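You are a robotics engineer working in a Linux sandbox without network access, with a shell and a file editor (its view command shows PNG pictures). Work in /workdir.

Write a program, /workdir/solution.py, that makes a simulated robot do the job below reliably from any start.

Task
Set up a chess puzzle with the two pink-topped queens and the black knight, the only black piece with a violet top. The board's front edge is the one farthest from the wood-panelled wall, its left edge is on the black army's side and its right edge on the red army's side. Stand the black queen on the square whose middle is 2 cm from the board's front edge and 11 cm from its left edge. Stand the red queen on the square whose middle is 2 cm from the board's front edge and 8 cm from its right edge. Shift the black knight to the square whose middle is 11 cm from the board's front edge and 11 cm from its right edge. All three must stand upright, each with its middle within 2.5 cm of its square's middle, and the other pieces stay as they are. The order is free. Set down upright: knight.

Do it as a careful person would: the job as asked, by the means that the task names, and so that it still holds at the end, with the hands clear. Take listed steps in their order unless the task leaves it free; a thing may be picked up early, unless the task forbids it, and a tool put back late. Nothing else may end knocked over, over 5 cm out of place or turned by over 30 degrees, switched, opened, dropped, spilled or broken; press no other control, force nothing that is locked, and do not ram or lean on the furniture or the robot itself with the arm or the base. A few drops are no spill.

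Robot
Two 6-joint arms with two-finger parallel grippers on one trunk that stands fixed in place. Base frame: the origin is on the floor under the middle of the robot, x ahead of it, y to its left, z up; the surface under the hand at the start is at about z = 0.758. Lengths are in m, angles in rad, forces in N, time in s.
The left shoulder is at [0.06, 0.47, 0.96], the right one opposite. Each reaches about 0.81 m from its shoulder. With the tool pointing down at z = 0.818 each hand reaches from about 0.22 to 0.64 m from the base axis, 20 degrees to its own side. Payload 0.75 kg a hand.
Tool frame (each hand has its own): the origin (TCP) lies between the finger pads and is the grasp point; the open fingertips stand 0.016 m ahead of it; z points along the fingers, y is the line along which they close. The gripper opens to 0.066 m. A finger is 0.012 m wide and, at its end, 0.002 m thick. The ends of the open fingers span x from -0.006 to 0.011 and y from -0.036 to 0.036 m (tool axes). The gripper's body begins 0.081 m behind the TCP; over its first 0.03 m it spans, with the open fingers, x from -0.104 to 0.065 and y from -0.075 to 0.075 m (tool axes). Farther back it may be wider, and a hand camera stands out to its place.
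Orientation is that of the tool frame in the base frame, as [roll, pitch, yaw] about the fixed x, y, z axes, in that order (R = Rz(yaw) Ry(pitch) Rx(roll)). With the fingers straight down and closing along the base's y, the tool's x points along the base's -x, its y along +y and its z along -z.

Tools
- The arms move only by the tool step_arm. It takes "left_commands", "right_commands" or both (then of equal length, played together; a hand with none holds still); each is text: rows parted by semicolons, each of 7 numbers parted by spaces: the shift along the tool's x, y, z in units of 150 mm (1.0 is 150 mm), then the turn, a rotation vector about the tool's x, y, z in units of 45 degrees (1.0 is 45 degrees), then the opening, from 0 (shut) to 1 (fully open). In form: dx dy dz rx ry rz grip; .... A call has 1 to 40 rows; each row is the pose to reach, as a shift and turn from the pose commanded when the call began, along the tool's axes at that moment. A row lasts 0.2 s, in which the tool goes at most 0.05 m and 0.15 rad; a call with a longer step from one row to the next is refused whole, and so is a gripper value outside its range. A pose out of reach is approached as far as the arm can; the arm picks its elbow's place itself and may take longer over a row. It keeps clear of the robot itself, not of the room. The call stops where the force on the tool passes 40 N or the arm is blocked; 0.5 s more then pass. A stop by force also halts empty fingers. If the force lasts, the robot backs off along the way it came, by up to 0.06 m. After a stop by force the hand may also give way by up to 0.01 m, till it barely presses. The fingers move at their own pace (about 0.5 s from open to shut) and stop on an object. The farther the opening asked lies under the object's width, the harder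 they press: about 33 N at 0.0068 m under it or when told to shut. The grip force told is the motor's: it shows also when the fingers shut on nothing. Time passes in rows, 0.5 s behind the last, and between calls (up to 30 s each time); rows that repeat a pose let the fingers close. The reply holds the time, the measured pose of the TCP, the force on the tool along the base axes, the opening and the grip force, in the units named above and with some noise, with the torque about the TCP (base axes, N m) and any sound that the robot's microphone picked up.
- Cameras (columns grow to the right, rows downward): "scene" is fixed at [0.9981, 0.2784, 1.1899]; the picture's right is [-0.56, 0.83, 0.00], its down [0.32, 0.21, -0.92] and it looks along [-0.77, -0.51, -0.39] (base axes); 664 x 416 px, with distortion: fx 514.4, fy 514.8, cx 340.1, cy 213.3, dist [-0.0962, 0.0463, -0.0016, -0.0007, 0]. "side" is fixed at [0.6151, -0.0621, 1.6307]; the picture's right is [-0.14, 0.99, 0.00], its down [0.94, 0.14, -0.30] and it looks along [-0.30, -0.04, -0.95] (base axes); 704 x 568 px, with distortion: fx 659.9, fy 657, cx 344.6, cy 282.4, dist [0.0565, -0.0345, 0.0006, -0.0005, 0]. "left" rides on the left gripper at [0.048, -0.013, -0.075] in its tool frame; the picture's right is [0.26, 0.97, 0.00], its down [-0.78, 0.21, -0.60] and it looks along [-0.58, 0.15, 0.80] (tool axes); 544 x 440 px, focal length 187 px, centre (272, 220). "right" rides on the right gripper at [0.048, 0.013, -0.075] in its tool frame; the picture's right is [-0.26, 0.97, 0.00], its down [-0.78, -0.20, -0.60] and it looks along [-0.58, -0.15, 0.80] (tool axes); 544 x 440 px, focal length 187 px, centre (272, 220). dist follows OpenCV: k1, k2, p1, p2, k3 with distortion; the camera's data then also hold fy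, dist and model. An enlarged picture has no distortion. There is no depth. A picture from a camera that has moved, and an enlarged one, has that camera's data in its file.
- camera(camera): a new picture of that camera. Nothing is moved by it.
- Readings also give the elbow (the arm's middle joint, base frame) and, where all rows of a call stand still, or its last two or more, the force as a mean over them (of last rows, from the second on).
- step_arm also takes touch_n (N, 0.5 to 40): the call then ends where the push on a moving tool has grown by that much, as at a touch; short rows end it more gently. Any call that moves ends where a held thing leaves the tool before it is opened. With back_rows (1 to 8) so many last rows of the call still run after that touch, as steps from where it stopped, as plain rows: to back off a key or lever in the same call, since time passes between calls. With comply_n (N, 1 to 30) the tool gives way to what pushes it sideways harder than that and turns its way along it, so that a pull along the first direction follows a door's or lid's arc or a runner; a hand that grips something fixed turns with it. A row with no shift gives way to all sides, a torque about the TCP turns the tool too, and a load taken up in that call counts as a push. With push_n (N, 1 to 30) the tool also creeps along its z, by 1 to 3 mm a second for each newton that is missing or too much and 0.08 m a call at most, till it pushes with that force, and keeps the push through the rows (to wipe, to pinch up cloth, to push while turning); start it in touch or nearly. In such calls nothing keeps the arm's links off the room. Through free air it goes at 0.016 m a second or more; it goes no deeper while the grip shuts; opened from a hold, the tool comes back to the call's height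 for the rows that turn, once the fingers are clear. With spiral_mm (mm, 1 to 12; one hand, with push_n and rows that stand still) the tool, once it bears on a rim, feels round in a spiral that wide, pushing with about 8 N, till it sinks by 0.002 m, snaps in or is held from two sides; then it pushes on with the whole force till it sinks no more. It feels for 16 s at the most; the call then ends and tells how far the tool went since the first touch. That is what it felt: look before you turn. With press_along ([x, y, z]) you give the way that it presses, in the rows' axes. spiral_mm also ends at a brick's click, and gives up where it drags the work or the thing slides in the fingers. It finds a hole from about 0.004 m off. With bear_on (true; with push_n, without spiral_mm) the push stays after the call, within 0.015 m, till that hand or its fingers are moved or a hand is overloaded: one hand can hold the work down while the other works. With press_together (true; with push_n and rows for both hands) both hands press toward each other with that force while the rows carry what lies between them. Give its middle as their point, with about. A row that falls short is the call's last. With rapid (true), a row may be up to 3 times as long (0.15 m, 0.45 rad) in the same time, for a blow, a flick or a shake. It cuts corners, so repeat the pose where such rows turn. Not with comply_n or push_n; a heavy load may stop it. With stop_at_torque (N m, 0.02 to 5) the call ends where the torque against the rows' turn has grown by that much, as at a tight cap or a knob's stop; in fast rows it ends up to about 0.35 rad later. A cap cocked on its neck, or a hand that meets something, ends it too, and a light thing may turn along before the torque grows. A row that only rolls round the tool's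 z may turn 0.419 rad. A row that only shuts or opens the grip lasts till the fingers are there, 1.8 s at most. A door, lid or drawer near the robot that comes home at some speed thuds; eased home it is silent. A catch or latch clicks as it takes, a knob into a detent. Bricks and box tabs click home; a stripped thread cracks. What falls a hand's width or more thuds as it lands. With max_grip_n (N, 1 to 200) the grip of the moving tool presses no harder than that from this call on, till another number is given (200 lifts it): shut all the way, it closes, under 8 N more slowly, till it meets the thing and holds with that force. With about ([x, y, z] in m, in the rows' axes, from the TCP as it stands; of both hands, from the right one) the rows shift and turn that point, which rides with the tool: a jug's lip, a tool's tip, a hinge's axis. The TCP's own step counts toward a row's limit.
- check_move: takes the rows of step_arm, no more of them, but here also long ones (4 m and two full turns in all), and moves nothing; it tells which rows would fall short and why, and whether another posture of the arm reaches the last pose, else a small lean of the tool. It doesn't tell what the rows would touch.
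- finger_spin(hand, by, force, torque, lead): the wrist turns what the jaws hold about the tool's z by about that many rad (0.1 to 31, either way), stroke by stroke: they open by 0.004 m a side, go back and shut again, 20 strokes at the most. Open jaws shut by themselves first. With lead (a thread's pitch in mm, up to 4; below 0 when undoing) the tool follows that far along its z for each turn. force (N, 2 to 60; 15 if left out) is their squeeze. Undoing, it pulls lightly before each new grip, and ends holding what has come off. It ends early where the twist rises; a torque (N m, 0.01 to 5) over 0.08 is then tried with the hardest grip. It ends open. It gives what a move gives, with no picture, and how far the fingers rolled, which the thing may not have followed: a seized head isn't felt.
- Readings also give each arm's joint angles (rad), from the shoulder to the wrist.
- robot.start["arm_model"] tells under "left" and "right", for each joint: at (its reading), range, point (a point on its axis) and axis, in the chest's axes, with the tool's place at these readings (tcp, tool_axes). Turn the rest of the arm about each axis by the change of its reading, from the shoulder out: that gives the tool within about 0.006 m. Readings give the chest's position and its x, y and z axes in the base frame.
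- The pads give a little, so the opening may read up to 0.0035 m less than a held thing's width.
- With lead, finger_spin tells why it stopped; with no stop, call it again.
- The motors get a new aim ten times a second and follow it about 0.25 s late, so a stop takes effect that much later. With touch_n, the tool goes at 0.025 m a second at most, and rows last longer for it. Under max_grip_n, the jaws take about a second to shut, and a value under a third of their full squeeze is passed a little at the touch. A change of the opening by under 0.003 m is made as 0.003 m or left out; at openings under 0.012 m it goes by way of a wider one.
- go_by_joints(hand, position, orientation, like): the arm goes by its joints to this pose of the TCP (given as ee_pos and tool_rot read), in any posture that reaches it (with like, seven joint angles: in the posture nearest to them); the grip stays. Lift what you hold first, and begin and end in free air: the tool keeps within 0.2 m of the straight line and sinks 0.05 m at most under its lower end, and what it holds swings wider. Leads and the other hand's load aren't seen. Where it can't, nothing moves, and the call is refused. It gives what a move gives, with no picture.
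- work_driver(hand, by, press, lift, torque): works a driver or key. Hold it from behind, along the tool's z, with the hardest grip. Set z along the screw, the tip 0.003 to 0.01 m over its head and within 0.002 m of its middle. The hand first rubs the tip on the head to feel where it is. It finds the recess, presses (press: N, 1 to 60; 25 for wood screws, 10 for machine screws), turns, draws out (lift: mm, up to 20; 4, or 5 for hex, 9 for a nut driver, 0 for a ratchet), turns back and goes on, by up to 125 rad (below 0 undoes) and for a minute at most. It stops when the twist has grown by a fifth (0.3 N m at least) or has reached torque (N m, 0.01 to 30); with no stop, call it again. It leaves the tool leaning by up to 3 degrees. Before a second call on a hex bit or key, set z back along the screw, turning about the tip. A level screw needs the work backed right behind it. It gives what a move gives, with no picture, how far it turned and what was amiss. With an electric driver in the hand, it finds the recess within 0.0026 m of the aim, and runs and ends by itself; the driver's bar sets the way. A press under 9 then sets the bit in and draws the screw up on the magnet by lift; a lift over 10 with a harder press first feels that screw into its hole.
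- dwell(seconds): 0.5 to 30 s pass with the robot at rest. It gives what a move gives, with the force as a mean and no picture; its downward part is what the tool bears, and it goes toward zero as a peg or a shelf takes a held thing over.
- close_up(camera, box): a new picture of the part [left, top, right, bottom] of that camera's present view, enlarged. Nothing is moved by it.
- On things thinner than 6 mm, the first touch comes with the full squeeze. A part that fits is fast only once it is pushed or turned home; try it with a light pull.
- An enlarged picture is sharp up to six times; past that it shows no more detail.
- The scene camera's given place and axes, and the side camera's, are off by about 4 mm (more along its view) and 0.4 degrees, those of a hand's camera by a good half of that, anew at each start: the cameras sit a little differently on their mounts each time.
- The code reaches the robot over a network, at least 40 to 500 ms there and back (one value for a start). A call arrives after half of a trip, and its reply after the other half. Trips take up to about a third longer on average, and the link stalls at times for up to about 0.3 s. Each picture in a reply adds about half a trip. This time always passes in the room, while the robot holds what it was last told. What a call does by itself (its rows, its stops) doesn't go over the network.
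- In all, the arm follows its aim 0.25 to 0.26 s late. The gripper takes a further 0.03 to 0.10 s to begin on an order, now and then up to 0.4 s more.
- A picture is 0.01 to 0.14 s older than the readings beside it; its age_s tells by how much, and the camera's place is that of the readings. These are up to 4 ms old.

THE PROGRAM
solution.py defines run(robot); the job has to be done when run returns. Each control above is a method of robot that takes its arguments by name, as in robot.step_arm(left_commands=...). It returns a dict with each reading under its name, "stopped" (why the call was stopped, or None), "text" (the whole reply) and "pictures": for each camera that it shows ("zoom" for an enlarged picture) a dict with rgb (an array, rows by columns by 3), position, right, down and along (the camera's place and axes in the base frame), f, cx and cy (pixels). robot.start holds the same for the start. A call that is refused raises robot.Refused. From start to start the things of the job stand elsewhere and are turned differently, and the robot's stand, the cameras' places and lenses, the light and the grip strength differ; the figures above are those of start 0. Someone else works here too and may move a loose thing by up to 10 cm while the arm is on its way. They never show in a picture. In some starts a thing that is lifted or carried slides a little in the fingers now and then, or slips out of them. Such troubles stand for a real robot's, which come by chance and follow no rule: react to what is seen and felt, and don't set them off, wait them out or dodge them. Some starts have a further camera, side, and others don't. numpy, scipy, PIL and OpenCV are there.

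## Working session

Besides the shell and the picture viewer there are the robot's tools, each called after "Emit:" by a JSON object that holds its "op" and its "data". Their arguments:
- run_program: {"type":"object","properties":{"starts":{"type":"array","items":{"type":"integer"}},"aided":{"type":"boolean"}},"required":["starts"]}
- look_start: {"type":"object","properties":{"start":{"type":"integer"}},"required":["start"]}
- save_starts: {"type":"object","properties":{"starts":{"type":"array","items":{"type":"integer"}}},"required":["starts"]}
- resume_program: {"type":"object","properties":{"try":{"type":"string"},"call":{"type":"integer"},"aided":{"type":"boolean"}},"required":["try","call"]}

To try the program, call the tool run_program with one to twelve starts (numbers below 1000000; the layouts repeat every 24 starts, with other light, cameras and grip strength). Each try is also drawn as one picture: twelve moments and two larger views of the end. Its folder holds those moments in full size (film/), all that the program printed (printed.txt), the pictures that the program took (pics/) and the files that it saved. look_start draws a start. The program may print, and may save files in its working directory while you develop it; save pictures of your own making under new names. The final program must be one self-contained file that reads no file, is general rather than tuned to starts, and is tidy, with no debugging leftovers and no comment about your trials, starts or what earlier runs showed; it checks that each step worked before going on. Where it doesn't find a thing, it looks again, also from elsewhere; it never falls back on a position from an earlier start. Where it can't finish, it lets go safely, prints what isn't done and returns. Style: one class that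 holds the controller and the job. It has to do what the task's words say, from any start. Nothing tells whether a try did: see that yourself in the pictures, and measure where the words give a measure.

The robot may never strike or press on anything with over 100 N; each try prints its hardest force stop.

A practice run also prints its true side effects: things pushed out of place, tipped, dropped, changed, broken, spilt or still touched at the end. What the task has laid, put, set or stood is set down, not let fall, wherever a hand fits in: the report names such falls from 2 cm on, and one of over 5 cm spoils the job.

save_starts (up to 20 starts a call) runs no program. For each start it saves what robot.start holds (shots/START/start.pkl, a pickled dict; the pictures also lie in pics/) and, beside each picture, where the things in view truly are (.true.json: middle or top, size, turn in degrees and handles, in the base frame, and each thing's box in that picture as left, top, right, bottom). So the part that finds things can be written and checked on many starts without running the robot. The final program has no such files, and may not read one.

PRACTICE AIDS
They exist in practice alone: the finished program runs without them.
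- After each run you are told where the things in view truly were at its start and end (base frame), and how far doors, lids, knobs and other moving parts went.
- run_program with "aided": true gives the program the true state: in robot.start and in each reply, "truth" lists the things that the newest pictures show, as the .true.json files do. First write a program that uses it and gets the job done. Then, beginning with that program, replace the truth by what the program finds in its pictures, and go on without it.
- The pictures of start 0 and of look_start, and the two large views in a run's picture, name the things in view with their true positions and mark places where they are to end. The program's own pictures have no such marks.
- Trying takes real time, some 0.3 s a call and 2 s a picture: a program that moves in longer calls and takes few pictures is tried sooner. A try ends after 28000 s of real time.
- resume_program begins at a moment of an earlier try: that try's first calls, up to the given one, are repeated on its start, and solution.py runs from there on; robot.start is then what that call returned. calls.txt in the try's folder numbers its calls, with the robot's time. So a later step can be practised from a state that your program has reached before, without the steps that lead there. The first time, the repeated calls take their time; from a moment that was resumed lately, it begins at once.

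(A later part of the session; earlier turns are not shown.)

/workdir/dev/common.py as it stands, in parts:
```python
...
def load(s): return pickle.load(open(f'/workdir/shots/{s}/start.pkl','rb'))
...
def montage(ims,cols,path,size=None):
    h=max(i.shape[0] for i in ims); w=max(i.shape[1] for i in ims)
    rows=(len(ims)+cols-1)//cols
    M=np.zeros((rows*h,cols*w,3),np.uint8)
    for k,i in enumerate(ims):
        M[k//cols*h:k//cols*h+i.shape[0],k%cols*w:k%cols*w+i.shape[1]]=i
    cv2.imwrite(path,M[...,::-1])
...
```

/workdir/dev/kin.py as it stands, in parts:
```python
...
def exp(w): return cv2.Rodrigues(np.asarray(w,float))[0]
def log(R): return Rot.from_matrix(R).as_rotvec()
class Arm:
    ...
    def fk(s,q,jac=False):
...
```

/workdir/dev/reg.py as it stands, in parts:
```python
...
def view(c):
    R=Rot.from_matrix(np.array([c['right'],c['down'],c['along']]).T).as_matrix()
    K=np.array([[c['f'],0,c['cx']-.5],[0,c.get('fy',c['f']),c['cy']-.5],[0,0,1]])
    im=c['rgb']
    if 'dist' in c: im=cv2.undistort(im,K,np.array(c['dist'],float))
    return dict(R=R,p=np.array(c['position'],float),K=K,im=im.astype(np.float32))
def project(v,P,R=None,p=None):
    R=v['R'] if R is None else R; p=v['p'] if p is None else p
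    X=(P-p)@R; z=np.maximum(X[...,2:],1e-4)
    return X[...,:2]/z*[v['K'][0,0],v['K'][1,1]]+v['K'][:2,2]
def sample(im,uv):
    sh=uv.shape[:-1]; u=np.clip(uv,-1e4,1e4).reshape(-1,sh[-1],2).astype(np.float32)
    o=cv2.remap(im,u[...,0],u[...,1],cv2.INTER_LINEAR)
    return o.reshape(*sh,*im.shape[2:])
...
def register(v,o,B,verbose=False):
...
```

```bash
cd /workdir; cat > dev/cal1.py <<'E'
import sys; sys.path.insert(0,'dev')
from common import *; from kin import *; from reg import *
out={}
for s in (1,3,5,27,38):
    L=pickle.load(open(f'runs/005_start{s}/log.pkl','rb')); st=L[0][1]
    T={t['name']:t for t in st['truth']}; e5=np.array(T['chess square e5']['top']); k=round((e5[0]-0.615)/0.03536); o=np.array([0.6363,-0.2135,0.778])+k*0.03536*np.array([1,1,0])
    B=exp([0,0,np.radians(-135)]); D=[]
    for e in L:
        if e[0]!='cam': continue
        v=view(e[1]); w=register(v,o,B)
        if w is None or w['n']<60: continue
        w.pop('im'); v.pop('im'); D.append((v,w,e[2]['right_ee_pos'],e[2]['right_tool_rot'],e[3]))
    st.pop('pictures'); out[s]=(st,o,D)
pickle.dump(out,open('dev/cal1.pkl','wb'))
E
python3 dev/cal1.py; cat > dev/cal2.py <<'E'
import sys; sys.path.insert(0,'dev')
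from common import *; from kin import *; from reg import *
np.set_printoptions(precision=1,formatter={'float':lambda x:'%5.1f'%x})
def hat(v): return np.cross(np.eye(3),v)
for s,(st,o,D) in pickle.load(open('dev/cal1.pkl','rb')).items():
    A=Arm(st,'right'); X=[];Y=[]
    for v,w,p,rpy,q in D:
        p=np.array(p); R=Rot.from_euler('xyz',rpy).as_matrix(); E=w['R']@v['R'].T; pt=w['p']+E@(p-v['p'])
        y=np.r_[pt-p,log(E)]; _,_,Jc,_,_=A.fk(q,True)
        if s in(1,27): print(p*1000,'tcp',y[:3]*1000,'rot',np.degrees(y[3:]),'tool',R.T@y[:3]*1000,np.degrees(R.T@y[3:]),w['n'])
        X.append(np.hstack([Jc,np.kron(np.eye(2),R),np.eye(6)])); Y.append(y)
    X=np.array(X);Y=np.array(Y); W=np.array([1000]*3+[57.3*4]*3)
    print(s,len(Y),'mean',Y.mean(0)*([1000]*3+[57.3]*3),'sd',Y.std(0)*([1000]*3+[57.3]*3))
    for name,cols in [('joints+tool',range(12)),('tool+world',range(6,18)),('all',range(18))]:
        cols=list(cols); M=(X[:,:,cols]*W[:,None]).reshape(-1,len(cols)); y=(Y*W).ravel()
        c=np.linalg.solve(M.T@M+np.eye(len(cols))*1000,M.T@y); r=(y-M@c).reshape(-1,6)/W
        print('  ',name,np.round(r.std(0)*([1000]*3+[57.3]*3),2).tolist(),c*1000)
E
python3 dev/cal2.py
```

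```text
[451.3 -63.4 917.8] tcp [ -0.6   2.2  -1.3] rot [ -1.7  -3.9   4.1] tool [  1.6   1.7   1.2] [ -0.4  -4.2  -4.1] 190
[554.9 -170.3 915.4] tcp [  1.2   2.0   1.0] rot [ -3.0  -3.3   4.7] tool [ -1.4   2.1  -0.8] [  2.1  -3.3  -5.2] 233
[461.4 -320.6 925.2] tcp [  2.0   0.7   0.7] rot [ -3.1  -2.7   5.6] tool [ -2.2   0.2  -0.3] [  2.7  -1.8  -6.2] 165
[553.6 -264.6 928.6] tcp [ -2.3   3.7  -4.2] rot [ -4.6  -3.6   4.4] tool [  1.0   4.0   4.5] [  1.8   2.0  -6.8] 203
[547.8 -269.6 928.0] tcp [ -2.4   3.3  -4.3] rot [ -4.6  -3.6   4.4] tool [  1.4   3.9   4.3] [  1.9   1.8  -6.8] 214
[544.3 -169.2 906.9] tcp [ -0.4   7.4   6.1] rot [ -3.3  -2.2   5.3] tool [  0.1   5.8  -7.7] [ -2.0  -3.8  -5.1] 232
[606.1 -355.3 932.6] tcp [  2.9   0.8  -0.7] rot [ -3.9  -2.2   4.2] tool [ -2.6  -1.6   0.8] [  4.1   1.3  -4.4] 189
[479.4 -180.2 950.1] tcp [  0.7   5.7   5.4] rot [ -2.8  -2.6   5.5] tool [ -1.0   5.4  -5.6] [ -1.7  -3.6  -5.4] 235
[345.5 -52.2 959.3] tcp [  0.5   5.4   3.4] rot [ -1.5  -3.8   5.1] tool [ -1.2   5.4  -3.3] [ -0.4  -3.9  -5.2] 104
[337.6 -57.4 955.7] tcp [  0.5   5.8   3.5] rot [ -1.5  -3.6   5.3] tool [ -1.2   5.8  -3.3] [ -0.4  -3.7  -5.4] 93
[524.8 -277.8 950.1] tcp [  0.3   5.7   2.3] rot [ -4.2  -3.2   5.4] tool [ -2.7   5.4  -1.0] [  1.4  -1.9  -7.2] 232
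[339.4 -62.6 901.6] tcp [  0.1   4.4   2.5] rot [ -1.1  -3.3   5.6] tool [  0.8   4.2  -2.8] [ -1.2  -3.5  -5.4] 165
[536.6 -305.3 921.6] tcp [  2.1   0.9   0.1] rot [ -3.7  -2.8   5.2] tool [ -2.2   0.4   0.3] [  3.3  -1.9  -5.9] 221
[523.7 -209.4 960.0] tcp [ -0.2   6.0   3.2] rot [ -3.7  -3.6   5.3] tool [ -2.5   5.9  -2.2] [  1.0  -2.7  -6.7] 226
[515.0 -213.6 955.3] tcp [ -0.2   6.0   2.9] rot [ -3.7  -3.6   5.4] tool [ -2.4   5.9  -2.0] [  1.1  -2.7  -6.8] 230
[426.2 -167.3 905.9] tcp [  2.6   2.8  -0.3] rot [ -2.2  -3.6   5.6] tool [ -3.3   1.7   0.8] [  2.4  -2.6  -6.0] 123
[418.1 -154.3 969.0] tcp [ -0.1   6.3   4.1] rot [ -2.6  -3.6   5.6] tool [ -2.4   6.3  -3.3] [ -0.2  -3.3  -6.4] 221
[557.8 -149.3 963.4] tcp [ -0.1   2.6   2.9] rot [ -3.2  -3.2   4.1] tool [ -0.1   2.5  -3.1] [  0.7  -4.1  -4.5] 256
[564.6 -259.7 952.9] tcp [  2.6   1.0  -1.1] rot [ -3.4  -3.1   4.3] tool [ -2.6  -0.8   1.4] [  4.1  -0.4  -4.8] 260
[557.9 -264.4 949.7] tcp [  2.5   1.3  -1.0] rot [ -3.6  -2.9   4.5] tool [ -2.7  -0.4   1.3] [  4.1  -0.2  -4.9] 255
[547.3 -300.1 921.4] tcp [ -0.7   4.7   0.4] rot [ -4.6  -3.2   5.2] tool [ -1.6   4.5   0.5] [  2.1  -0.6  -7.3] 232
[556.2 -236.1 940.9] tcp [  1.9   2.1   0.9] rot [ -3.6  -3.1   4.9] tool [ -2.5   1.6  -0.3] [  2.9  -2.2  -5.7] 261
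[476.6 -363.5 931.0] tcp [  1.8  -0.5  -1.6] rot [ -3.8  -2.7   5.4] tool [ -0.5  -1.7   1.7] [  3.4   1.1  -6.1] 216
[551.7 -205.9 902.3] tcp [  2.5   1.2  -1.2] rot [ -2.8  -3.1   4.5] tool [ -2.8  -0.0   1.2] [  3.9  -1.5  -4.5] 238
[546.2 -210.2 903.2] tcp [  2.3   1.0  -1.4] rot [ -2.8  -3.2   4.6] tool [ -2.5  -0.2   1.4] [  3.9  -1.6  -4.7] 238
[415.5   1.5 910.8] tcp [ -0.9   3.8   4.8] rot [ -1.6  -3.5   4.5] tool [  0.2   3.2  -5.3] [ -1.4  -3.8  -4.2] 80
[458.4 -232.0 929.3] tcp [  1.8   1.0   0.6] rot [ -2.7  -3.2   5.5] tool [ -1.6   1.3  -0.4] [  1.1  -3.6  -5.8] 212
1 27 mean [  0.8   3.2   1.0  -3.1  -3.2   5.0] sd [  1.5   2.2   2.7   1.0   0.4   0.5]
   joints+tool [0.49, 0.89, 0.61, 0.13, 0.11, 0.04] [ 27.3  -8.1  10.2 -66.9 -27.3 -23.0   0.8  -1.6   1.8   3.6   0.3 -23.1]
   tool+world [1.16, 2.22, 2.68, 0.59, 0.39, 0.48] [ -0.4  -0.2  -3.2 -22.0  24.5 -37.5   1.2   3.4  -2.1 -58.0 -79.5  45.3]
   all [0.21, 0.42, 0.47, 0.11, 0.09, 0.03] [ 19.5  -2.4   0.3 -64.1 -24.2 -25.3  -1.2  -2.3   0.5  -0.2   3.0 -25.4  -5.0   2.5  -1.9  -4.3  -3.7   3.0]
3 27 mean [  1.1  -0.3  -3.7   0.3   0.3  -1.0] sd [  1.3   1.4   0.6   0.2   0.3   0.1]
   joints+tool [0.48, 0.39, 0.55, 0.09, 0.07, 0.1] [ -2.1  -1.3   2.8   1.8   3.9   8.3  -1.3   0.9   3.9  -3.3  -0.3   8.2]
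   tool+world [0.43, 0.47, 0.62, 0.1, 0.09, 0.1] [ -1.7   1.6   4.4  -4.2  -1.9  15.4  -1.2  -2.2  -0.0  -2.3   6.2  -4.2]
   all [0.41, 0.36, 0.43, 0.08, 0.07, 0.09] [ -0.6   3.0   0.2   5.1   4.7   8.2  -1.5   1.8   3.7  -5.3   2.5   8.1   0.3  -2.2   1.3  -2.5  -6.6  -1.5]
5 27 mean [ -0.6  -4.3  -1.9   1.0   0.7  -1.2] sd [  0.9   0.7   0.9   0.1   0.1   0.1]
   joints+tool [0.28, 0.4, 0.49, 0.07, 0.08, 0.05] [ -6.9  -4.8   7.4  15.1  -1.1   6.9   1.2  -2.2   1.3  -2.6   1.9   6.9]
   tool+world [0.3, 0.69, 0.9, 0.09, 0.11, 0.12] [  1.2  -2.1   1.6   0.2   0.9   7.5  -0.6  -2.3   0.0  15.2  11.3 -14.7]
   all [0.24, 0.35, 0.46, 0.07, 0.08, 0.05] [ -4.0  -1.6   4.9  15.4  -0.6   6.2   1.1  -1.5   1.4  -3.1   3.3   6.1   0.6  -2.3   1.0   1.0  -2.4  -4.4]
[452.2 -62.7 920.4] tcp [ -1.2  -1.2  -0.2] rot [  0.3   0.4  -0.9] tool [  0.5  -1.6   0.2] [ -0.0   0.5   0.9] 231
[554.4 -170.6 912.1] tcp [ -1.5  -1.6  -1.3] rot [  0.4   0.4  -1.0] tool [  1.7  -1.6   1.0] [ -0.2   0.4   1.0] 236
[461.3 -321.0 925.6] tcp [ -1.8  -1.0  -1.0] rot [  0.2   0.6  -1.1] tool [  2.1  -0.5   0.6] [ -0.2   0.5   1.2] 159
[555.6 -264.7 931.1] tcp [ -1.4  -1.9  -1.5] rot [  0.3   0.8  -0.7] tool [  2.7   0.1  -0.2] [ -0.3   0.2   1.1] 204
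[547.7 -269.6 928.3] tcp [ -1.3  -1.9  -1.2] rot [  0.4   0.9  -0.8] tool [  2.6   0.0  -0.4] [ -0.3   0.2   1.2] 214
[545.1 -167.5 908.6] tcp [ -0.1  -1.7  -2.1] rot [  0.6   0.1  -0.9] tool [  0.5  -1.5   2.2] [  0.2   0.4   1.0] 235
[606.0 -354.6 932.3] tcp [ -2.2  -2.2  -0.2] rot [  0.1   0.5  -1.0] tool [  3.1   0.1   0.1] [ -0.4   0.2   1.0] 197
[478.7 -180.3 948.0] tcp [  0.0  -1.5  -2.4] rot [  0.5   0.1  -1.0] tool [  0.6  -1.4   2.4] [  0.2   0.3   1.0] 236
[345.2 -52.2 956.7] tcp [ -0.1  -1.9  -2.2] rot [  0.1   0.4  -1.0] tool [  0.7  -1.9   2.1] [  0.2   0.4   1.0] 132
[337.5 -57.8 954.9] tcp [ -0.4  -1.9  -1.7] rot [  0.2   0.4  -1.1] tool [  0.8  -2.0   1.6] [  0.2   0.4   1.1] 146
[526.5 -278.1 951.2] tcp [ -1.3  -1.7  -1.9] rot [  0.5   0.6  -0.9] tool [  2.4  -1.3   0.7] [ -0.1   0.4   1.1] 232
[339.7 -62.3 903.1] tcp [ -0.6  -2.9  -0.5] rot [  0.4   0.3  -0.9] tool [ -0.3  -2.9   0.6] [ -0.1   0.5   0.9] 192
[535.7 -303.4 921.7] tcp [ -1.8  -1.3  -1.0] rot [  0.3   0.5  -1.0] tool [  2.2  -0.9   0.7] [ -0.2   0.4   1.1] 228
[523.7 -209.6 959.9] tcp [ -1.1  -2.0  -2.1] rot [  0.5   0.6  -1.0] tool [  2.3  -1.7   1.0] [ -0.0   0.5   1.1] 246
[515.5 -215.0 954.6] tcp [ -1.0  -2.0  -2.1] rot [  0.5   0.5  -1.0] tool [  2.3  -1.8   1.1] [  0.0   0.4   1.1] 237
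[428.2 -165.1 907.4] tcp [ -1.2  -2.0  -1.3] rot [  0.1   0.6  -1.1] tool [  2.0  -1.5   1.0] [ -0.1   0.5   1.1] 123
[419.0 -155.2 969.4] tcp [ -0.9  -1.7  -2.2] rot [  0.3   0.5  -1.0] tool [  2.0  -1.6   1.4] [  0.2   0.4   1.1] 223
[557.4 -149.0 964.5] tcp [ -1.2  -1.7  -1.4] rot [  0.5   0.3  -1.0] tool [  1.0  -2.0   1.1] [ -0.1   0.5   1.1] 258
[564.6 -260.9 950.1] tcp [ -2.1  -1.7  -1.0] rot [  0.0   0.5  -1.0] tool [  2.8  -0.1   0.7] [ -0.2   0.4   1.0] 267
[556.0 -265.2 953.0] tcp [ -2.1  -2.1  -1.1] rot [  0.1   0.5  -1.0] tool [  3.0  -0.5   0.8] [ -0.3   0.3   1.0] 258
[548.0 -299.8 919.6] tcp [ -1.3  -1.4  -1.5] rot [  0.5   0.8  -0.9] tool [  2.3  -0.6   0.4] [ -0.2   0.5   1.2] 232
[556.5 -234.2 942.3] tcp [ -1.8  -1.7  -1.4] rot [  0.3   0.5  -1.0] tool [  2.4  -1.2   0.8] [ -0.2   0.4   1.1] 262
[477.3 -365.3 933.5] tcp [ -1.6  -2.3  -0.5] rot [  0.2   0.7  -1.0] tool [  2.8  -0.3  -0.0] [ -0.4   0.3   1.1] 210
[554.4 -205.7 906.6] tcp [ -1.9  -2.1  -0.6] rot [  0.1   0.5  -1.0] tool [  2.6  -1.0   0.6] [ -0.3   0.4   1.0] 240
[546.7 -208.7 905.6] tcp [ -1.7  -2.1  -1.1] rot [  0.1   0.6  -1.0] tool [  2.5  -1.1   1.0] [ -0.3   0.5   1.0] 243
[415.2   1.2 907.3] tcp [ 47.0  25.9 -18.9] rot [  0.1  -2.0  -0.8] tool [-25.1  40.7  30.9] [ -0.4  -1.9   1.1] 96
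[458.1 -232.5 933.9] tcp [ -1.0  -1.3  -1.4] rot [  0.3   0.4  -1.1] tool [  0.9  -1.5   1.3] [ -0.1   0.4   1.1] 211
27 27 mean [  0.5  -0.8  -2.0   0.3   0.4  -1.0] sd [  9.1   5.2   3.4   0.2   0.5   0.1]
   joints+tool [8.38, 5.08, 3.34, 0.13, 0.45, 0.1] [-12.5  -3.2   7.1   2.2  -2.1   3.6   1.4   5.5   1.2  -5.1   3.5   2.9]
   tool+world [8.68, 5.16, 3.27, 0.12, 0.43, 0.09] [  4.0   6.1   3.5  -4.9   0.3  14.7   4.0  -5.7   2.4  -2.6   5.3  -4.6]
   all [7.89, 4.91, 3.37, 0.15, 0.41, 0.25] [-33.3  -6.6  37.9  10.0 -11.6   9.2   4.8  -0.8   5.8  -5.4   9.5   8.7   0.9  17.4  13.6   0.7 -24.5  32.6]
38 27 mean [ -2.9   4.9  -0.2  -2.0  -2.7   0.4] sd [  1.3   3.3   2.2   0.8   0.8   0.5]
   joints+tool [0.49, 1.08, 1.34, 0.22, 0.19, 0.12] [ 23.6   1.9   2.0 -65.4 -17.1  18.3   4.6   1.4  -0.6   7.8  -2.9  18.7]
   tool+world [0.87, 2.35, 2.46, 0.42, 0.44, 0.47] [  3.4   3.5  -2.7 -16.1  16.7  47.7   1.3   2.3  -1.5 -62.0 -67.2  44.3]
   all [0.36, 0.93, 1.0, 0.18, 0.18, 0.14] [ 12.7  12.8  -7.1 -58.7 -15.5  16.8   2.7   0.5  -0.1   1.7   2.2  17.0  -5.9   3.5   2.7  -6.8 -11.9   7.4]
```

```bash
cd /workdir; cat > dev/cal3.py <<'E'
import sys; sys.path.insert(0,'dev')
from common import *; from kin import *; from reg import *
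np.set_printoptions(precision=1,formatter={'float':lambda x:'%5.1f'%x})
for s,(st,o,D) in pickle.load(open('dev/cal1.pkl','rb')).items():
    A=Arm(st,'right'); X=[];Y=[]
    for v,w,p,rpy,q in D:
        p=np.array(p); R=Rot.from_euler('xyz',rpy).as_matrix(); E=w['R']@v['R'].T; pt=w['p']+E@(p-v['p'])
        y=np.r_[pt-p,log(E)]; _,_,Jc,ax,P=A.fk(q,True)
        if abs(y[0])>0.02: continue
        c=p+R@[-0.012,0,-0.11]; tau=(ax*np.cross(c-P,[0,0,-1])).sum(1)
        X.append(np.hstack([Jc,np.kron(np.eye(2),R),np.eye(6),Jc*tau*[0,3,5,20,20,20],(Jc*np.tanh(tau/0.004))[:,3:],Jc*(q-[.6,.8,.9,0,1,0])])); Y.append(y)
    X=np.array(X);Y=np.array(Y); W=np.array([1000]*3+[57.3*4]*3)
    print(s)
    for name,cols in [('base',range(18)),('+compl',range(24)),('+backl',[*range(18),24,25,26]),('both',range(27)),('+gain',[*range(18),*range(27,33)]),('all',range(33))]:
        cols=list(cols); M=(X[:,:,cols]*W[:,None]); y=(Y*W); r=[]
        for i in range(len(y)):
            k=np.arange(len(y))!=i; Mk=M[k].reshape(-1,len(cols))
            c=np.linalg.solve(Mk.T@Mk+np.eye(len(cols))*1000,Mk.T@y[k].ravel()); r.append((y[i]-M[i]@c)/W)
        r=np.array(r)
        print('  ',name,np.round(r.std(0)*([1000]*3+[57.3]*3),2).tolist(),c[18:]*1000 if name=='both' else '')
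E
python3 dev/cal3.py
python3 - <<'E'
import sys; sys.path.insert(0,'dev')
from common import *
ims=[]
g=lambda im:(255*(im/255.)**0.7).astype(np.uint8)
for s in (1,38):
    L=pickle.load(open(f'runs/005_start{s}/log.pkl','rb'))
    F=[e[1]['rgb'] for e in L if e[0] in('fing','fingzoom')]
    ims+=[g(F[i]) for i in (0,1,7)]
montage(ims,3,'view/a.png')
E
```

```text
1
   base [0.24, 0.47, 0.52, 0.12, 0.1, 0.03] 
   +compl [0.26, 0.47, 0.45, 0.12, 0.1, 0.04] 
   +backl [0.23, 0.47, 0.51, 0.12, 0.1, 0.04] 
   both [0.25, 0.48, 0.45, 0.11, 0.1, 0.04] [  0.0   1.3   9.6   0.1  -2.7  -0.1   0.5  -1.0  -1.2]
   +gain [0.29, 0.46, 0.52, 0.12, 0.09, 0.04] 
   all [0.27, 0.46, 0.44, 0.11, 0.09, 0.05] 
3
   base [0.48, 0.41, 0.48, 0.09, 0.08, 0.1] 
   +compl [0.47, 0.42, 0.5, 0.09, 0.09, 0.1] 
   +backl [0.47, 0.41, 0.48, 0.1, 0.09, 0.1] 
   both [0.47, 0.42, 0.49, 0.09, 0.09, 0.1] [  0.0   1.6   1.3   0.5   1.4   0.4  -0.4  -0.0   5.3]
   +gain [0.43, 0.4, 0.48, 0.1, 0.08, 0.09] 
   all [0.41, 0.41, 0.48, 0.09, 0.09, 0.09] 
5
   base [0.28, 0.41, 0.5, 0.08, 0.09, 0.05] 
   +compl [0.28, 0.41, 0.47, 0.07, 0.09, 0.06] 
   +backl [0.28, 0.41, 0.5, 0.08, 0.09, 0.05] 
   both [0.28, 0.41, 0.47, 0.07, 0.1, 0.06] [  0.0   1.1   5.6   0.4  -1.7   0.3  -0.5  -3.1   3.2]
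   +gain [0.28, 0.4, 0.49, 0.07, 0.09, 0.06] 
   all [0.29, 0.42, 0.49, 0.07, 0.09, 0.06] 
27
   base [0.32, 0.38, 0.37, 0.07, 0.05, 0.06] 
   +compl [0.31, 0.38, 0.38, 0.07, 0.06, 0.05] 
   +backl [0.31, 0.39, 0.37, 0.07, 0.05, 0.06] 
   both [0.31, 0.39, 0.38, 0.07, 0.05, 0.06] [  0.0  -1.9   2.8  -0.5  -0.9   0.1  -0.2  -0.2   1.6]
   +gain [0.26, 0.36, 0.36, 0.06, 0.05, 0.06] 
   all [0.28, 0.37, 0.37, 0.06, 0.05, 0.06] 
38
   base [0.41, 1.05, 1.11, 0.21, 0.2, 0.15] 
   +compl [0.48, 1.06, 1.07, 0.19, 0.21, 0.16] 
   +backl [0.41, 1.09, 1.12, 0.2, 0.2, 0.14] 
   both [0.48, 1.09, 1.07, 0.19, 0.21, 0.15] [  0.0   2.3  -5.7   3.4   3.1  -0.2  -0.3  -4.3  -2.6]
   +gain [0.53, 0.98, 1.07, 0.21, 0.2, 0.14] 
   all [0.54, 0.97, 0.96, 0.21, 0.19, 0.15] 
```

View /workdir/view/a.png

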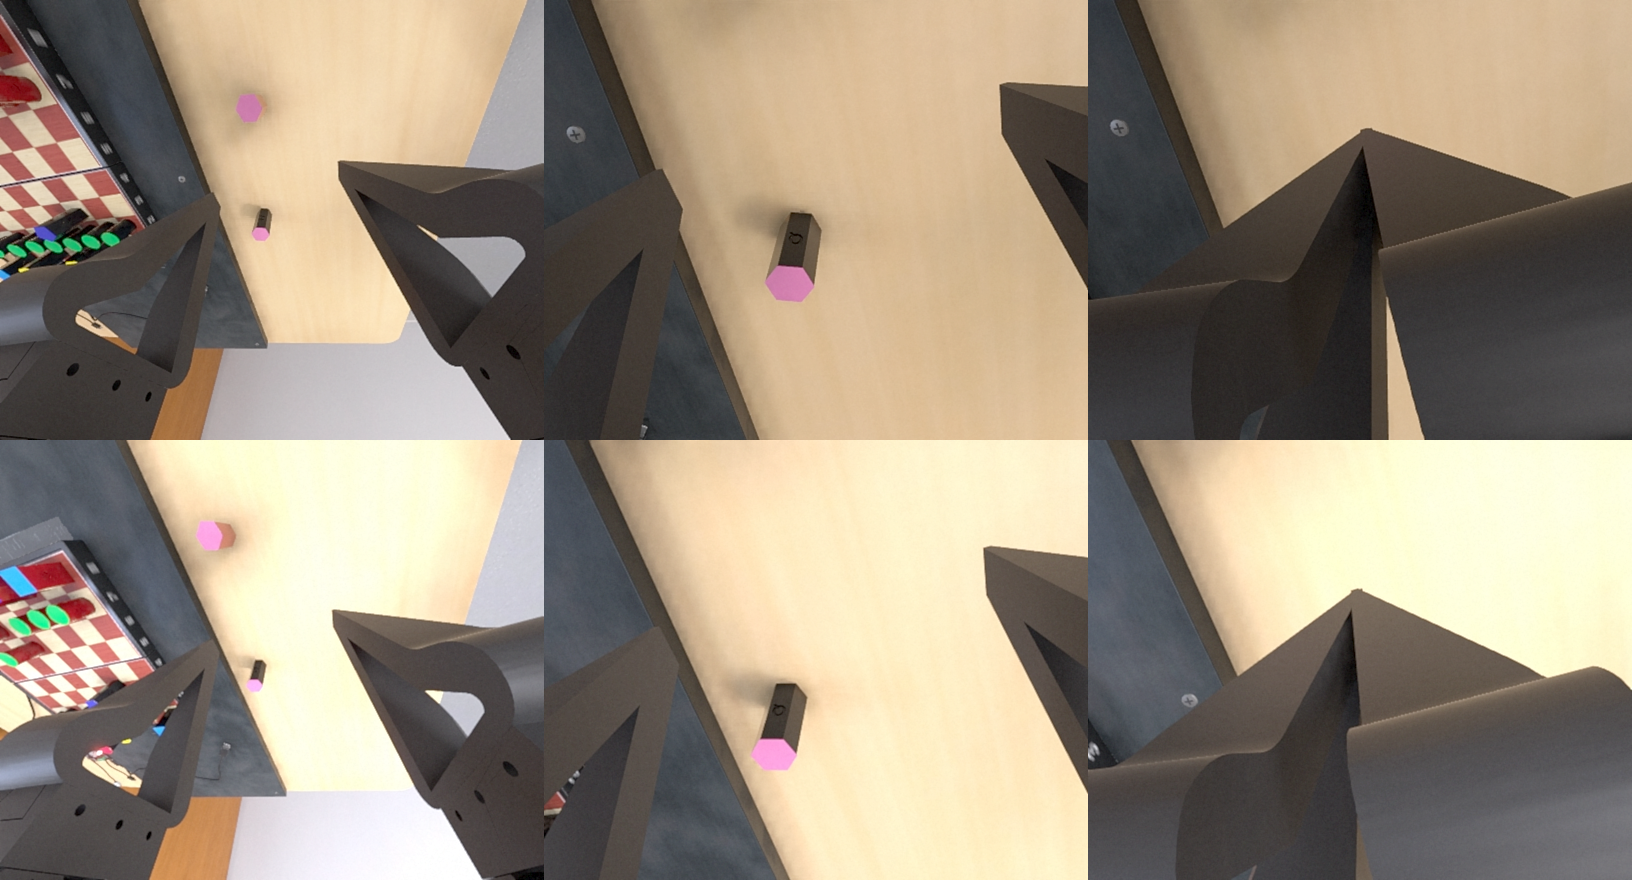

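```bash
cd /workdir; cat > dev/fing.py <<'E'
import sys; sys.path.insert(0,'dev')
from common import *; from kin import *; from reg import *
def toolview(c,r,h='right'):
    v=view(c); p=np.array(r[h+'_ee_pos']); R=Rot.from_euler('xyz',r[h+'_tool_rot']).as_matrix()
    v['R']=R.T@v['R']; v['p']=R.T@(v['p']-p); v['gap']=r[h+'_finger_gap']; v['im']=v['im'].mean(2); return v
V=[]
for k,s in enumerate((1,3,5,27,38)):
    L=pickle.load(open(f'runs/005_start{s}/log.pkl','rb')); v0=toolview(L[0][1]['pictures']['right'],L[0][1])
    for e in L:
        if e[0] in('fing','fingzoom') and e[2]['right_finger_gap']>0.01:
            v=toolview(e[1],e[2]); v['R']=v0['R']; v['p']=v0['p']; v['k']=k; V.append(v)
    print(v0['p'],[e[2]['right_finger_gap'] for e in L if e[0]=='fing'])
k=5
for s in range(40):
    d=load(s)
    for h in('left','right'):
        v=toolview(d['pictures'][h],d,h); v['k']=k; k+=1; V.append(v)
v=V[0]
def ray(px): d=v['R']@np.linalg.solve(v['K'],[px[0]-.5,px[1]-.5,1]); return d
def aty(px,y): d=ray(px); return v['p']+d*(y-v['p'][1])/d[1]
print(aty((337.6,161.3),.033),aty((213,192.5),-.033),aty((338.4,178.9),.033),aty((220.7,206.5),-.033), aty((420,325),.038),aty((440,168),.048))
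M=np.array([[.008,.0012,.016],[.018,.012,-.018],[.008,0,.016],[-.003,0,.016],[-.016,.003,-.016]]) # A',O,A,B,I
SEG=[(0,1),(2,3),(3,4)]; t=np.linspace(0.12,0.88,12)
def pts(M,gap):
    P=[];T=[]
    for sg in(-1,1):
        Q=(M+[0,gap/2,0])*[1,sg,1]
        for a,b in SEG: P.append(Q[a]+t[:,None]*(Q[b]-Q[a])); T.append(np.tile((Q[b]-Q[a])*sg*(1 if a==0 else -1),(len(t),1)))
    return np.vstack(P),np.vstack(T)
def normals(v,P,T,d):
    uv=project(v,P,p=v['p']+d); tt=project(v,P+T*.01,p=v['p']+d)-uv; n=tt[:,::-1]*[1,-1]; return uv,n/np.linalg.norm(n,axis=1)[:,None]
off=np.zeros((k,3))
def coarse(ks):
    g=np.arange(-.008,.0081,.001); G=np.array(np.meshgrid(g,g,g)).reshape(3,-1).T
    for j in ks:
        sc=0
        for v in V:
            if v['k']!=j: continue
            P,T=pts(M,v['gap']); _,n=normals(v,P,T,0); uv=project(v,P[None]-G[:,None]); s=v['K'][0,0]/187*2
            im=np.minimum(v['im'],110); sc=sc+(sample(im,uv+n*s)-sample(im,uv-n*s)).sum(1)
        off[j]=G[sc.argmax()]
def meas(v,reach):
    P,T=pts(M,v['gap']); uv,n=normals(v,P,T,off[v['k']]); s=v['K'][0,0]/187; tt=np.linspace(-reach,reach,41)*s
    g=cv2.GaussianBlur(sample(v['im'],uv[:,None]+n[:,None]*tt[:,None]),(0,1),2); d=g[:,2:]-g[:,:-2]; i=d.argmax(1)+1
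    q=uv+n*tt[i][:,None]; ok=(sample(v['im'],q+n*2*s)-sample(v['im'],q-n*2*s)>45)&(sample(v['im'],q-n*2*s)<80); return q,n/s,ok
from scipy.sparse import lil_matrix
def fit(K,reach):
    global M
    U=[v for v in V if v['k']<K]; O=[meas(v,reach) for v in U]; M0=M.copy()
    def res(x):
        m=M0+x[:15].reshape(5,3); o=x[15:].reshape(-1,3)
        return np.concatenate([((project(v,pts(m,v['gap'])[0],p=v['p']+o[v['k']])-q)*n).sum(1)[ok] for v,(q,n,ok) in zip(U,O)]+[x[:15]*10,o.ravel()*60])
    rows=sum(o[2].sum() for o in O); S=lil_matrix((rows+15+3*K,15+3*K)); S[:rows,:15]=1; a=0
    for v,o in zip(U,O): S[a:a+o[2].sum(),15+3*v['k']:18+3*v['k']]=1; a+=o[2].sum()
    for i in range(15+3*K): S[rows+i,i]=1
    s=least_squares(res,np.r_[np.zeros(15),off[:K].ravel()],loss='soft_l1',f_scale=0.3,x_scale=1e-3,jac_sparsity=S,max_nfev=25,diff_step=None)
    M=M0+s.x[:15].reshape(5,3); off[:K]=s.x[15:].reshape(-1,3); print(K,reach,np.median(np.abs(s.fun)),rows)
coarse(range(5))
for r in(12,8,4,3): fit(5,r)
coarse(range(5,k))
for r in(4,3): fit(k,r)
m=np.median(off,0); m[1]=0
print((M-m)*1000); print((off[:5]-m)*1000, off[5:].std(0)*1000, m*1000); print([(off[5+2*s+1]-m)*1000 for s in (1,3,5,27,38)])
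E
time python3 dev/fing.py
```

```text
[ 0.0478  0.012  -0.0751] [0.0659, 0.04, 0.02, 0.0]
[ 0.0476  0.0125 -0.075 ] [0.0661, 0.0399, 0.0201, 0.0]
[ 0.0474  0.0124 -0.0751] [0.0661, 0.04, 0.02, 0.0]
[ 0.0477  0.0128 -0.0751] [0.0659, 0.04, 0.0202, 0.0]
[ 0.0476  0.0125 -0.0753] [0.0659, 0.04, 0.02, 0.0]
[0.0122 0.033  0.0078] [ 0.0075 -0.033   0.0185] [0.0033 0.033  0.0081] [-0.0026 -0.033   0.0191] [-0.0159  0.038  -0.0507] [ 0.0202  0.048  -0.03  ]
5 12 0.19840970283381454 1788
5 8 0.15122122199938154 1482
5 4 0.15072824852992178 1338
5 3 0.12582327196013027 1307
85 4 0.14314619877403403 4290
85 3 0.14580348910699037 3565
[[ 25.1534  37.3631 -66.0699]
 [ 24.3954  36.9638 -63.9456]
 [  5.1009  -0.0996  15.4131]
 [ -1.7315  -0.121   15.7028]
 [-12.2149   2.8368 -12.7866]]
[[-1.022  -1.8831  0.8803]
 [-1.1438  1.8876  2.6445]
 [ 1.1624 -1.0695  0.6112]
 [ 1.0771  0.8641 -0.302 ]
 [ 2.8257  0.687   0.4549]] [2.3441 1.4818 3.3772] [-0.1641  0.      0.4183]
[array([ 5.4371,  2.5095, -0.7983]), array([-1.1214,  1.8665,  2.6123]), array([ 1.453 , -0.5834, -0.4466]), array([ 1.1326,  0.9572, -0.5914]), array([2.275 , 0.9439, 1.7183])]
real	0m16.270s
user	0m16.062s
sys	0m0.502s
```

```bash
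cd /workdir; sed -i 's/^M=np.array.*/M=np.array([[.005,.0008,.0155],[.015,.013,-.014],[.005,0,.0155],[-.002,0,.0155],[-.0122,.003,-.013]])/; s/for r in(12,8,4,3): fit(5,r)/for r in(6,5,4,3): fit(5,r)/; s/x\[:15\]\*10,/x[:15]*100,/' dev/fing.py; cat >> dev/fing.py <<'E'
ims=[]
for v in [V[0],V[1],V[5],V[30],V[31],V[33]]:
    im=np.repeat(v['im'][...,None],3,2).astype(np.uint8).copy()
    P,T=pts(M,v['gap']); uv,n=normals(v,P,T,off[v['k']])
    for a,b in zip(uv,n): cv2.line(im,tuple(a.round().astype(int)),tuple((a+4*b).round().astype(int)),(255,0,0))
    ims.append(im)
montage(ims,3,'view/a.png')
E
python3 dev/fing.py | tail -18
```

```text
[0.0122 0.033  0.0078] [ 0.0075 -0.033   0.0185] [0.0033 0.033  0.0081] [-0.0026 -0.033   0.0191] [-0.0159  0.038  -0.0507] [ 0.0202  0.048  -0.03  ]
5 6 0.14083164361946382 1762
5 5 0.14168887968061983 1711
5 4 0.15371508191876762 1699
5 3 0.13342568609551936 1664
85 4 0.1441519572840201 5319
85 3 0.143007007346856 5051
[[  9.8296   7.0662   4.7611]
 [ 15.4583  18.8752 -22.755 ]
 [  7.6748  -0.0353  15.4523]
 [ -1.7892  -0.1312  15.2518]
 [-11.9254   2.7174 -12.2763]]
[[-1.1348 -1.8745  0.4785]
 [-1.2111  1.8819  2.308 ]
 [ 1.0811 -1.0605  0.2541]
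 [ 1.0166  0.8661 -0.5104]
 [ 2.7753  0.6902  0.0212]] [2.1447 1.6547 2.7826] [-0.0796  0.      0.373 ]
[array([ 0.7916, -8.4616,  1.0516]), array([-0.9728,  1.9168,  2.5624]), array([ 0.5934,  0.8838, -0.2156]), array([ 0.9691,  0.9797, -0.7205]), array([2.5447, 0.8205, 0.1712])]
```

View /workdir/view/a.png

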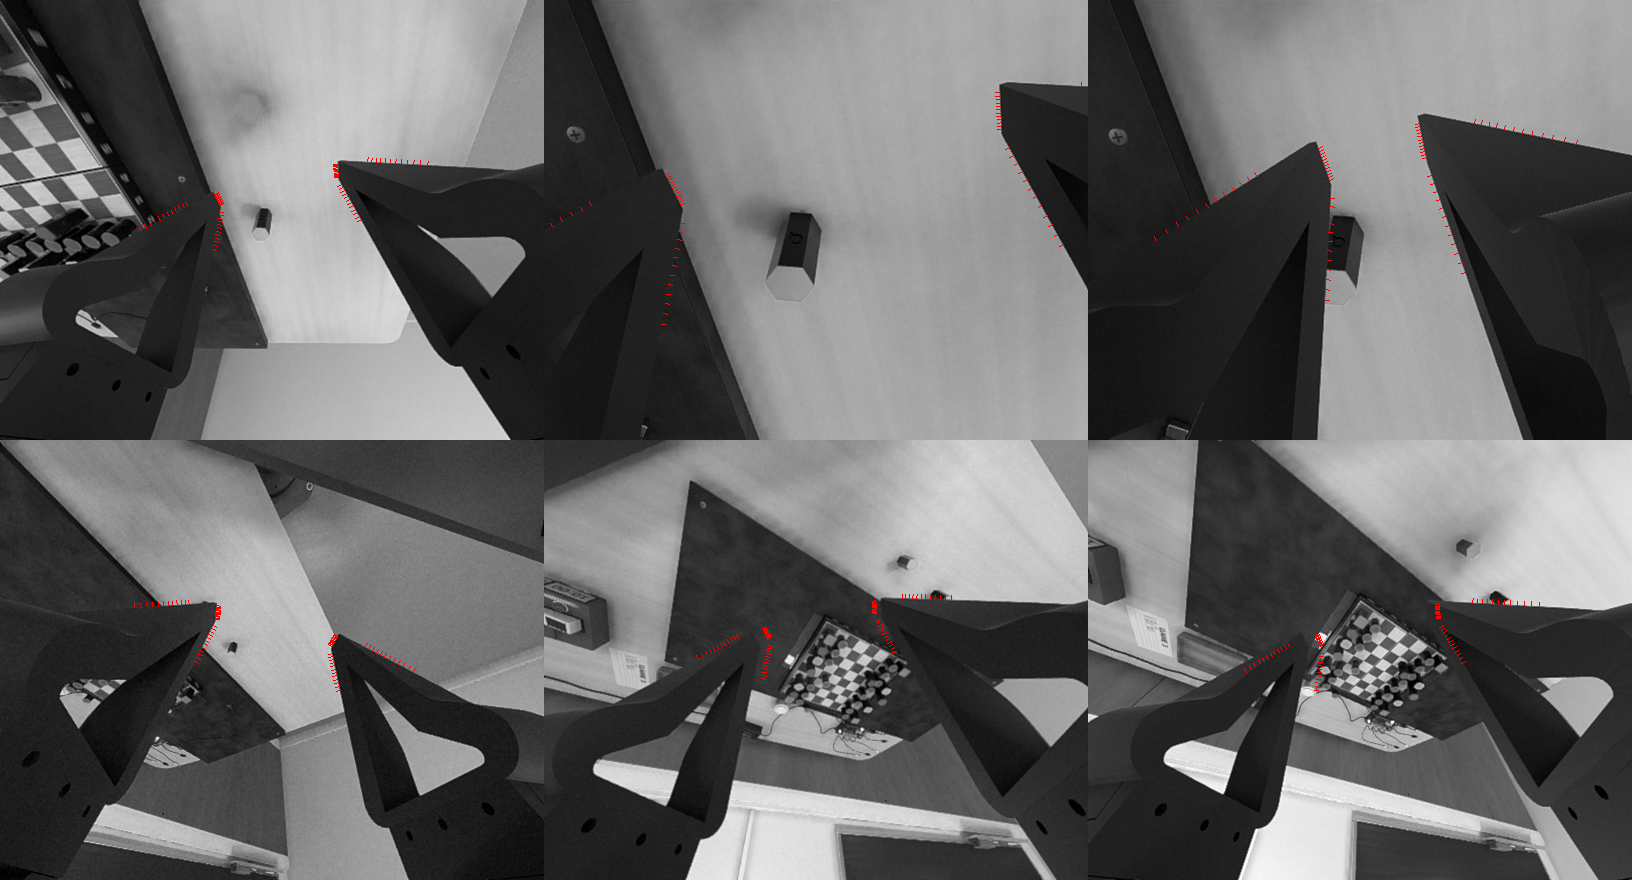

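```bash
cd /workdir; python3 - <<'E'
import sys; sys.path.insert(0,'dev')
from common import *; from kin import *
np.set_printoptions(precision=1,formatter={'float':lambda x:'%6.1f'%x})
ALL=[]
for s in (1,3,5,27,38):
    L=pickle.load(open(f'runs/005_start{s}/log.pkl','rb')); A=Arm(L[0][1],'right'); D=[]
    print(s,np.round([np.linalg.norm(A.pt[2]-A.pt[1]),np.linalg.norm(A.pt[4]-A.pt[2]),np.linalg.norm(A.tcp-A.pt[4])],4).tolist(),L[0][1]['chest position'], (A.R.T@(A.tcp-A.pt[4]))*1000)
    for e in L:
        if e[0]!='move' or e[1]!='right': continue
        q,qc,dr,trav=e[3:7]; p,R,Jc,ax,P=A.fk(q,True); r=np.linalg.norm((P[4]-P[1])[:2])
        D.append(np.r_[(q-qc)*1000,dr*(np.abs(trav)>0.012),r,np.linalg.norm(P[4]-P[1])])
    D=np.array(D); ALL.append(D)
    for j in (0,3,5): print('   j',j,[D[D[:,6+j]==d,j].mean().round(1).item() for d in(1,-1)],end='')
    print()
    k=(D[:,[7,8,10]]!=0).all(1); E=D[k]; one=np.ones(len(E)); r=E[:,12]-0.55
    for nm,y in [('a+b/2',E[:,1]+E[:,2]/2),('c+b/2',E[:,4]+E[:,2]/2),('c',E[:,4])]:
        X=np.c_[one,r,E[:,7],E[:,7]*r,E[:,8],E[:,10]]; c=np.linalg.lstsq(X,y,rcond=None)[0]; print('   %6s'%nm,c,(y-X@c).std().round(1),len(y))
E
```

```text
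1 [0.3059, 0.2999, 0.1997] [0.0001, 0.0, 0.9599] [   0.0    0.0  199.7]
   j 0 [-3.6, 3.0]   j 3 [-1.6, 5.0]   j 5 [-5.8, 4.1]
    a+b/2 [  31.6   50.6  -22.9  -23.7   -2.2    2.2] 1.1 31
    c+b/2 [   5.1    8.9   -0.4   -1.4    0.2   -0.2] 2.2 31
        c [   0.4   -4.2   -2.2  -20.8    2.3   -2.3] 4.7 31
3 [0.3059, 0.3, 0.1997] [-0.0001, 0.0001, 0.9601] [   0.0   -0.0  199.7]
   j 0 [-3.1, 3.7]   j 3 [-3.0, 1.9]   j 5 [-3.6, 3.5]
    a+b/2 [  31.4   46.8  -22.4  -26.2   -2.0    2.0] 1.2 32
    c+b/2 [   4.1   10.6    0.2    5.7    0.3   -0.3] 2.1 32
        c [  -0.5    2.0    0.9   10.4    2.9   -2.9] 5.6 32
5 [0.3059, 0.3, 0.1998] [-0.0, -0.0002, 0.9599] [   0.1    0.0  199.8]
   j 0 [-3.2, 3.3]   j 3 [-3.3, 5.6]   j 5 [-4.6, 3.8]
    a+b/2 [  32.7   59.4  -22.7  -30.8   -4.1   -0.3] 1.3 35
    c+b/2 [   3.4  -22.4   -0.0   -1.9   -5.2   -5.2] 2.8 35
        c [  -2.3  -52.5   -0.5   -6.9   -0.9   -5.6] 4.8 35
27 [0.3059, 0.3, 0.1997] [-0.0001, -0.0, 0.9599] [   0.0    0.0  199.7]
   j 0 [-1.5, 3.1]   j 3 [-3.2, 3.4]   j 5 [-3.2, 3.4]
    a+b/2 [  33.5   73.7  -20.8  -14.0   -2.5   -0.1] 1.9 28
    c+b/2 [   3.9   -1.5   -0.7   -4.3   -1.9   -2.0] 2.8 28
        c [   2.2   18.1    0.6   11.6    3.3   -1.7] 5.2 28
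38 [0.3058, 0.2999, 0.1997] [-0.0, -0.0001, 0.96] [   0.0    0.1  199.7]
   j 0 [-3.5, 4.1]   j 3 [-3.9, 4.0]   j 5 [-4.2, 3.9]
    a+b/2 [  30.5   42.6  -21.8  -24.4   -3.4    0.1] 1.4 32
    c+b/2 [   2.5  -20.6    2.1   22.7   -4.2   -5.5] 2.8 32
        c [  -0.5  -20.0    2.4   31.0   -0.3   -6.0] 3.8 32
```

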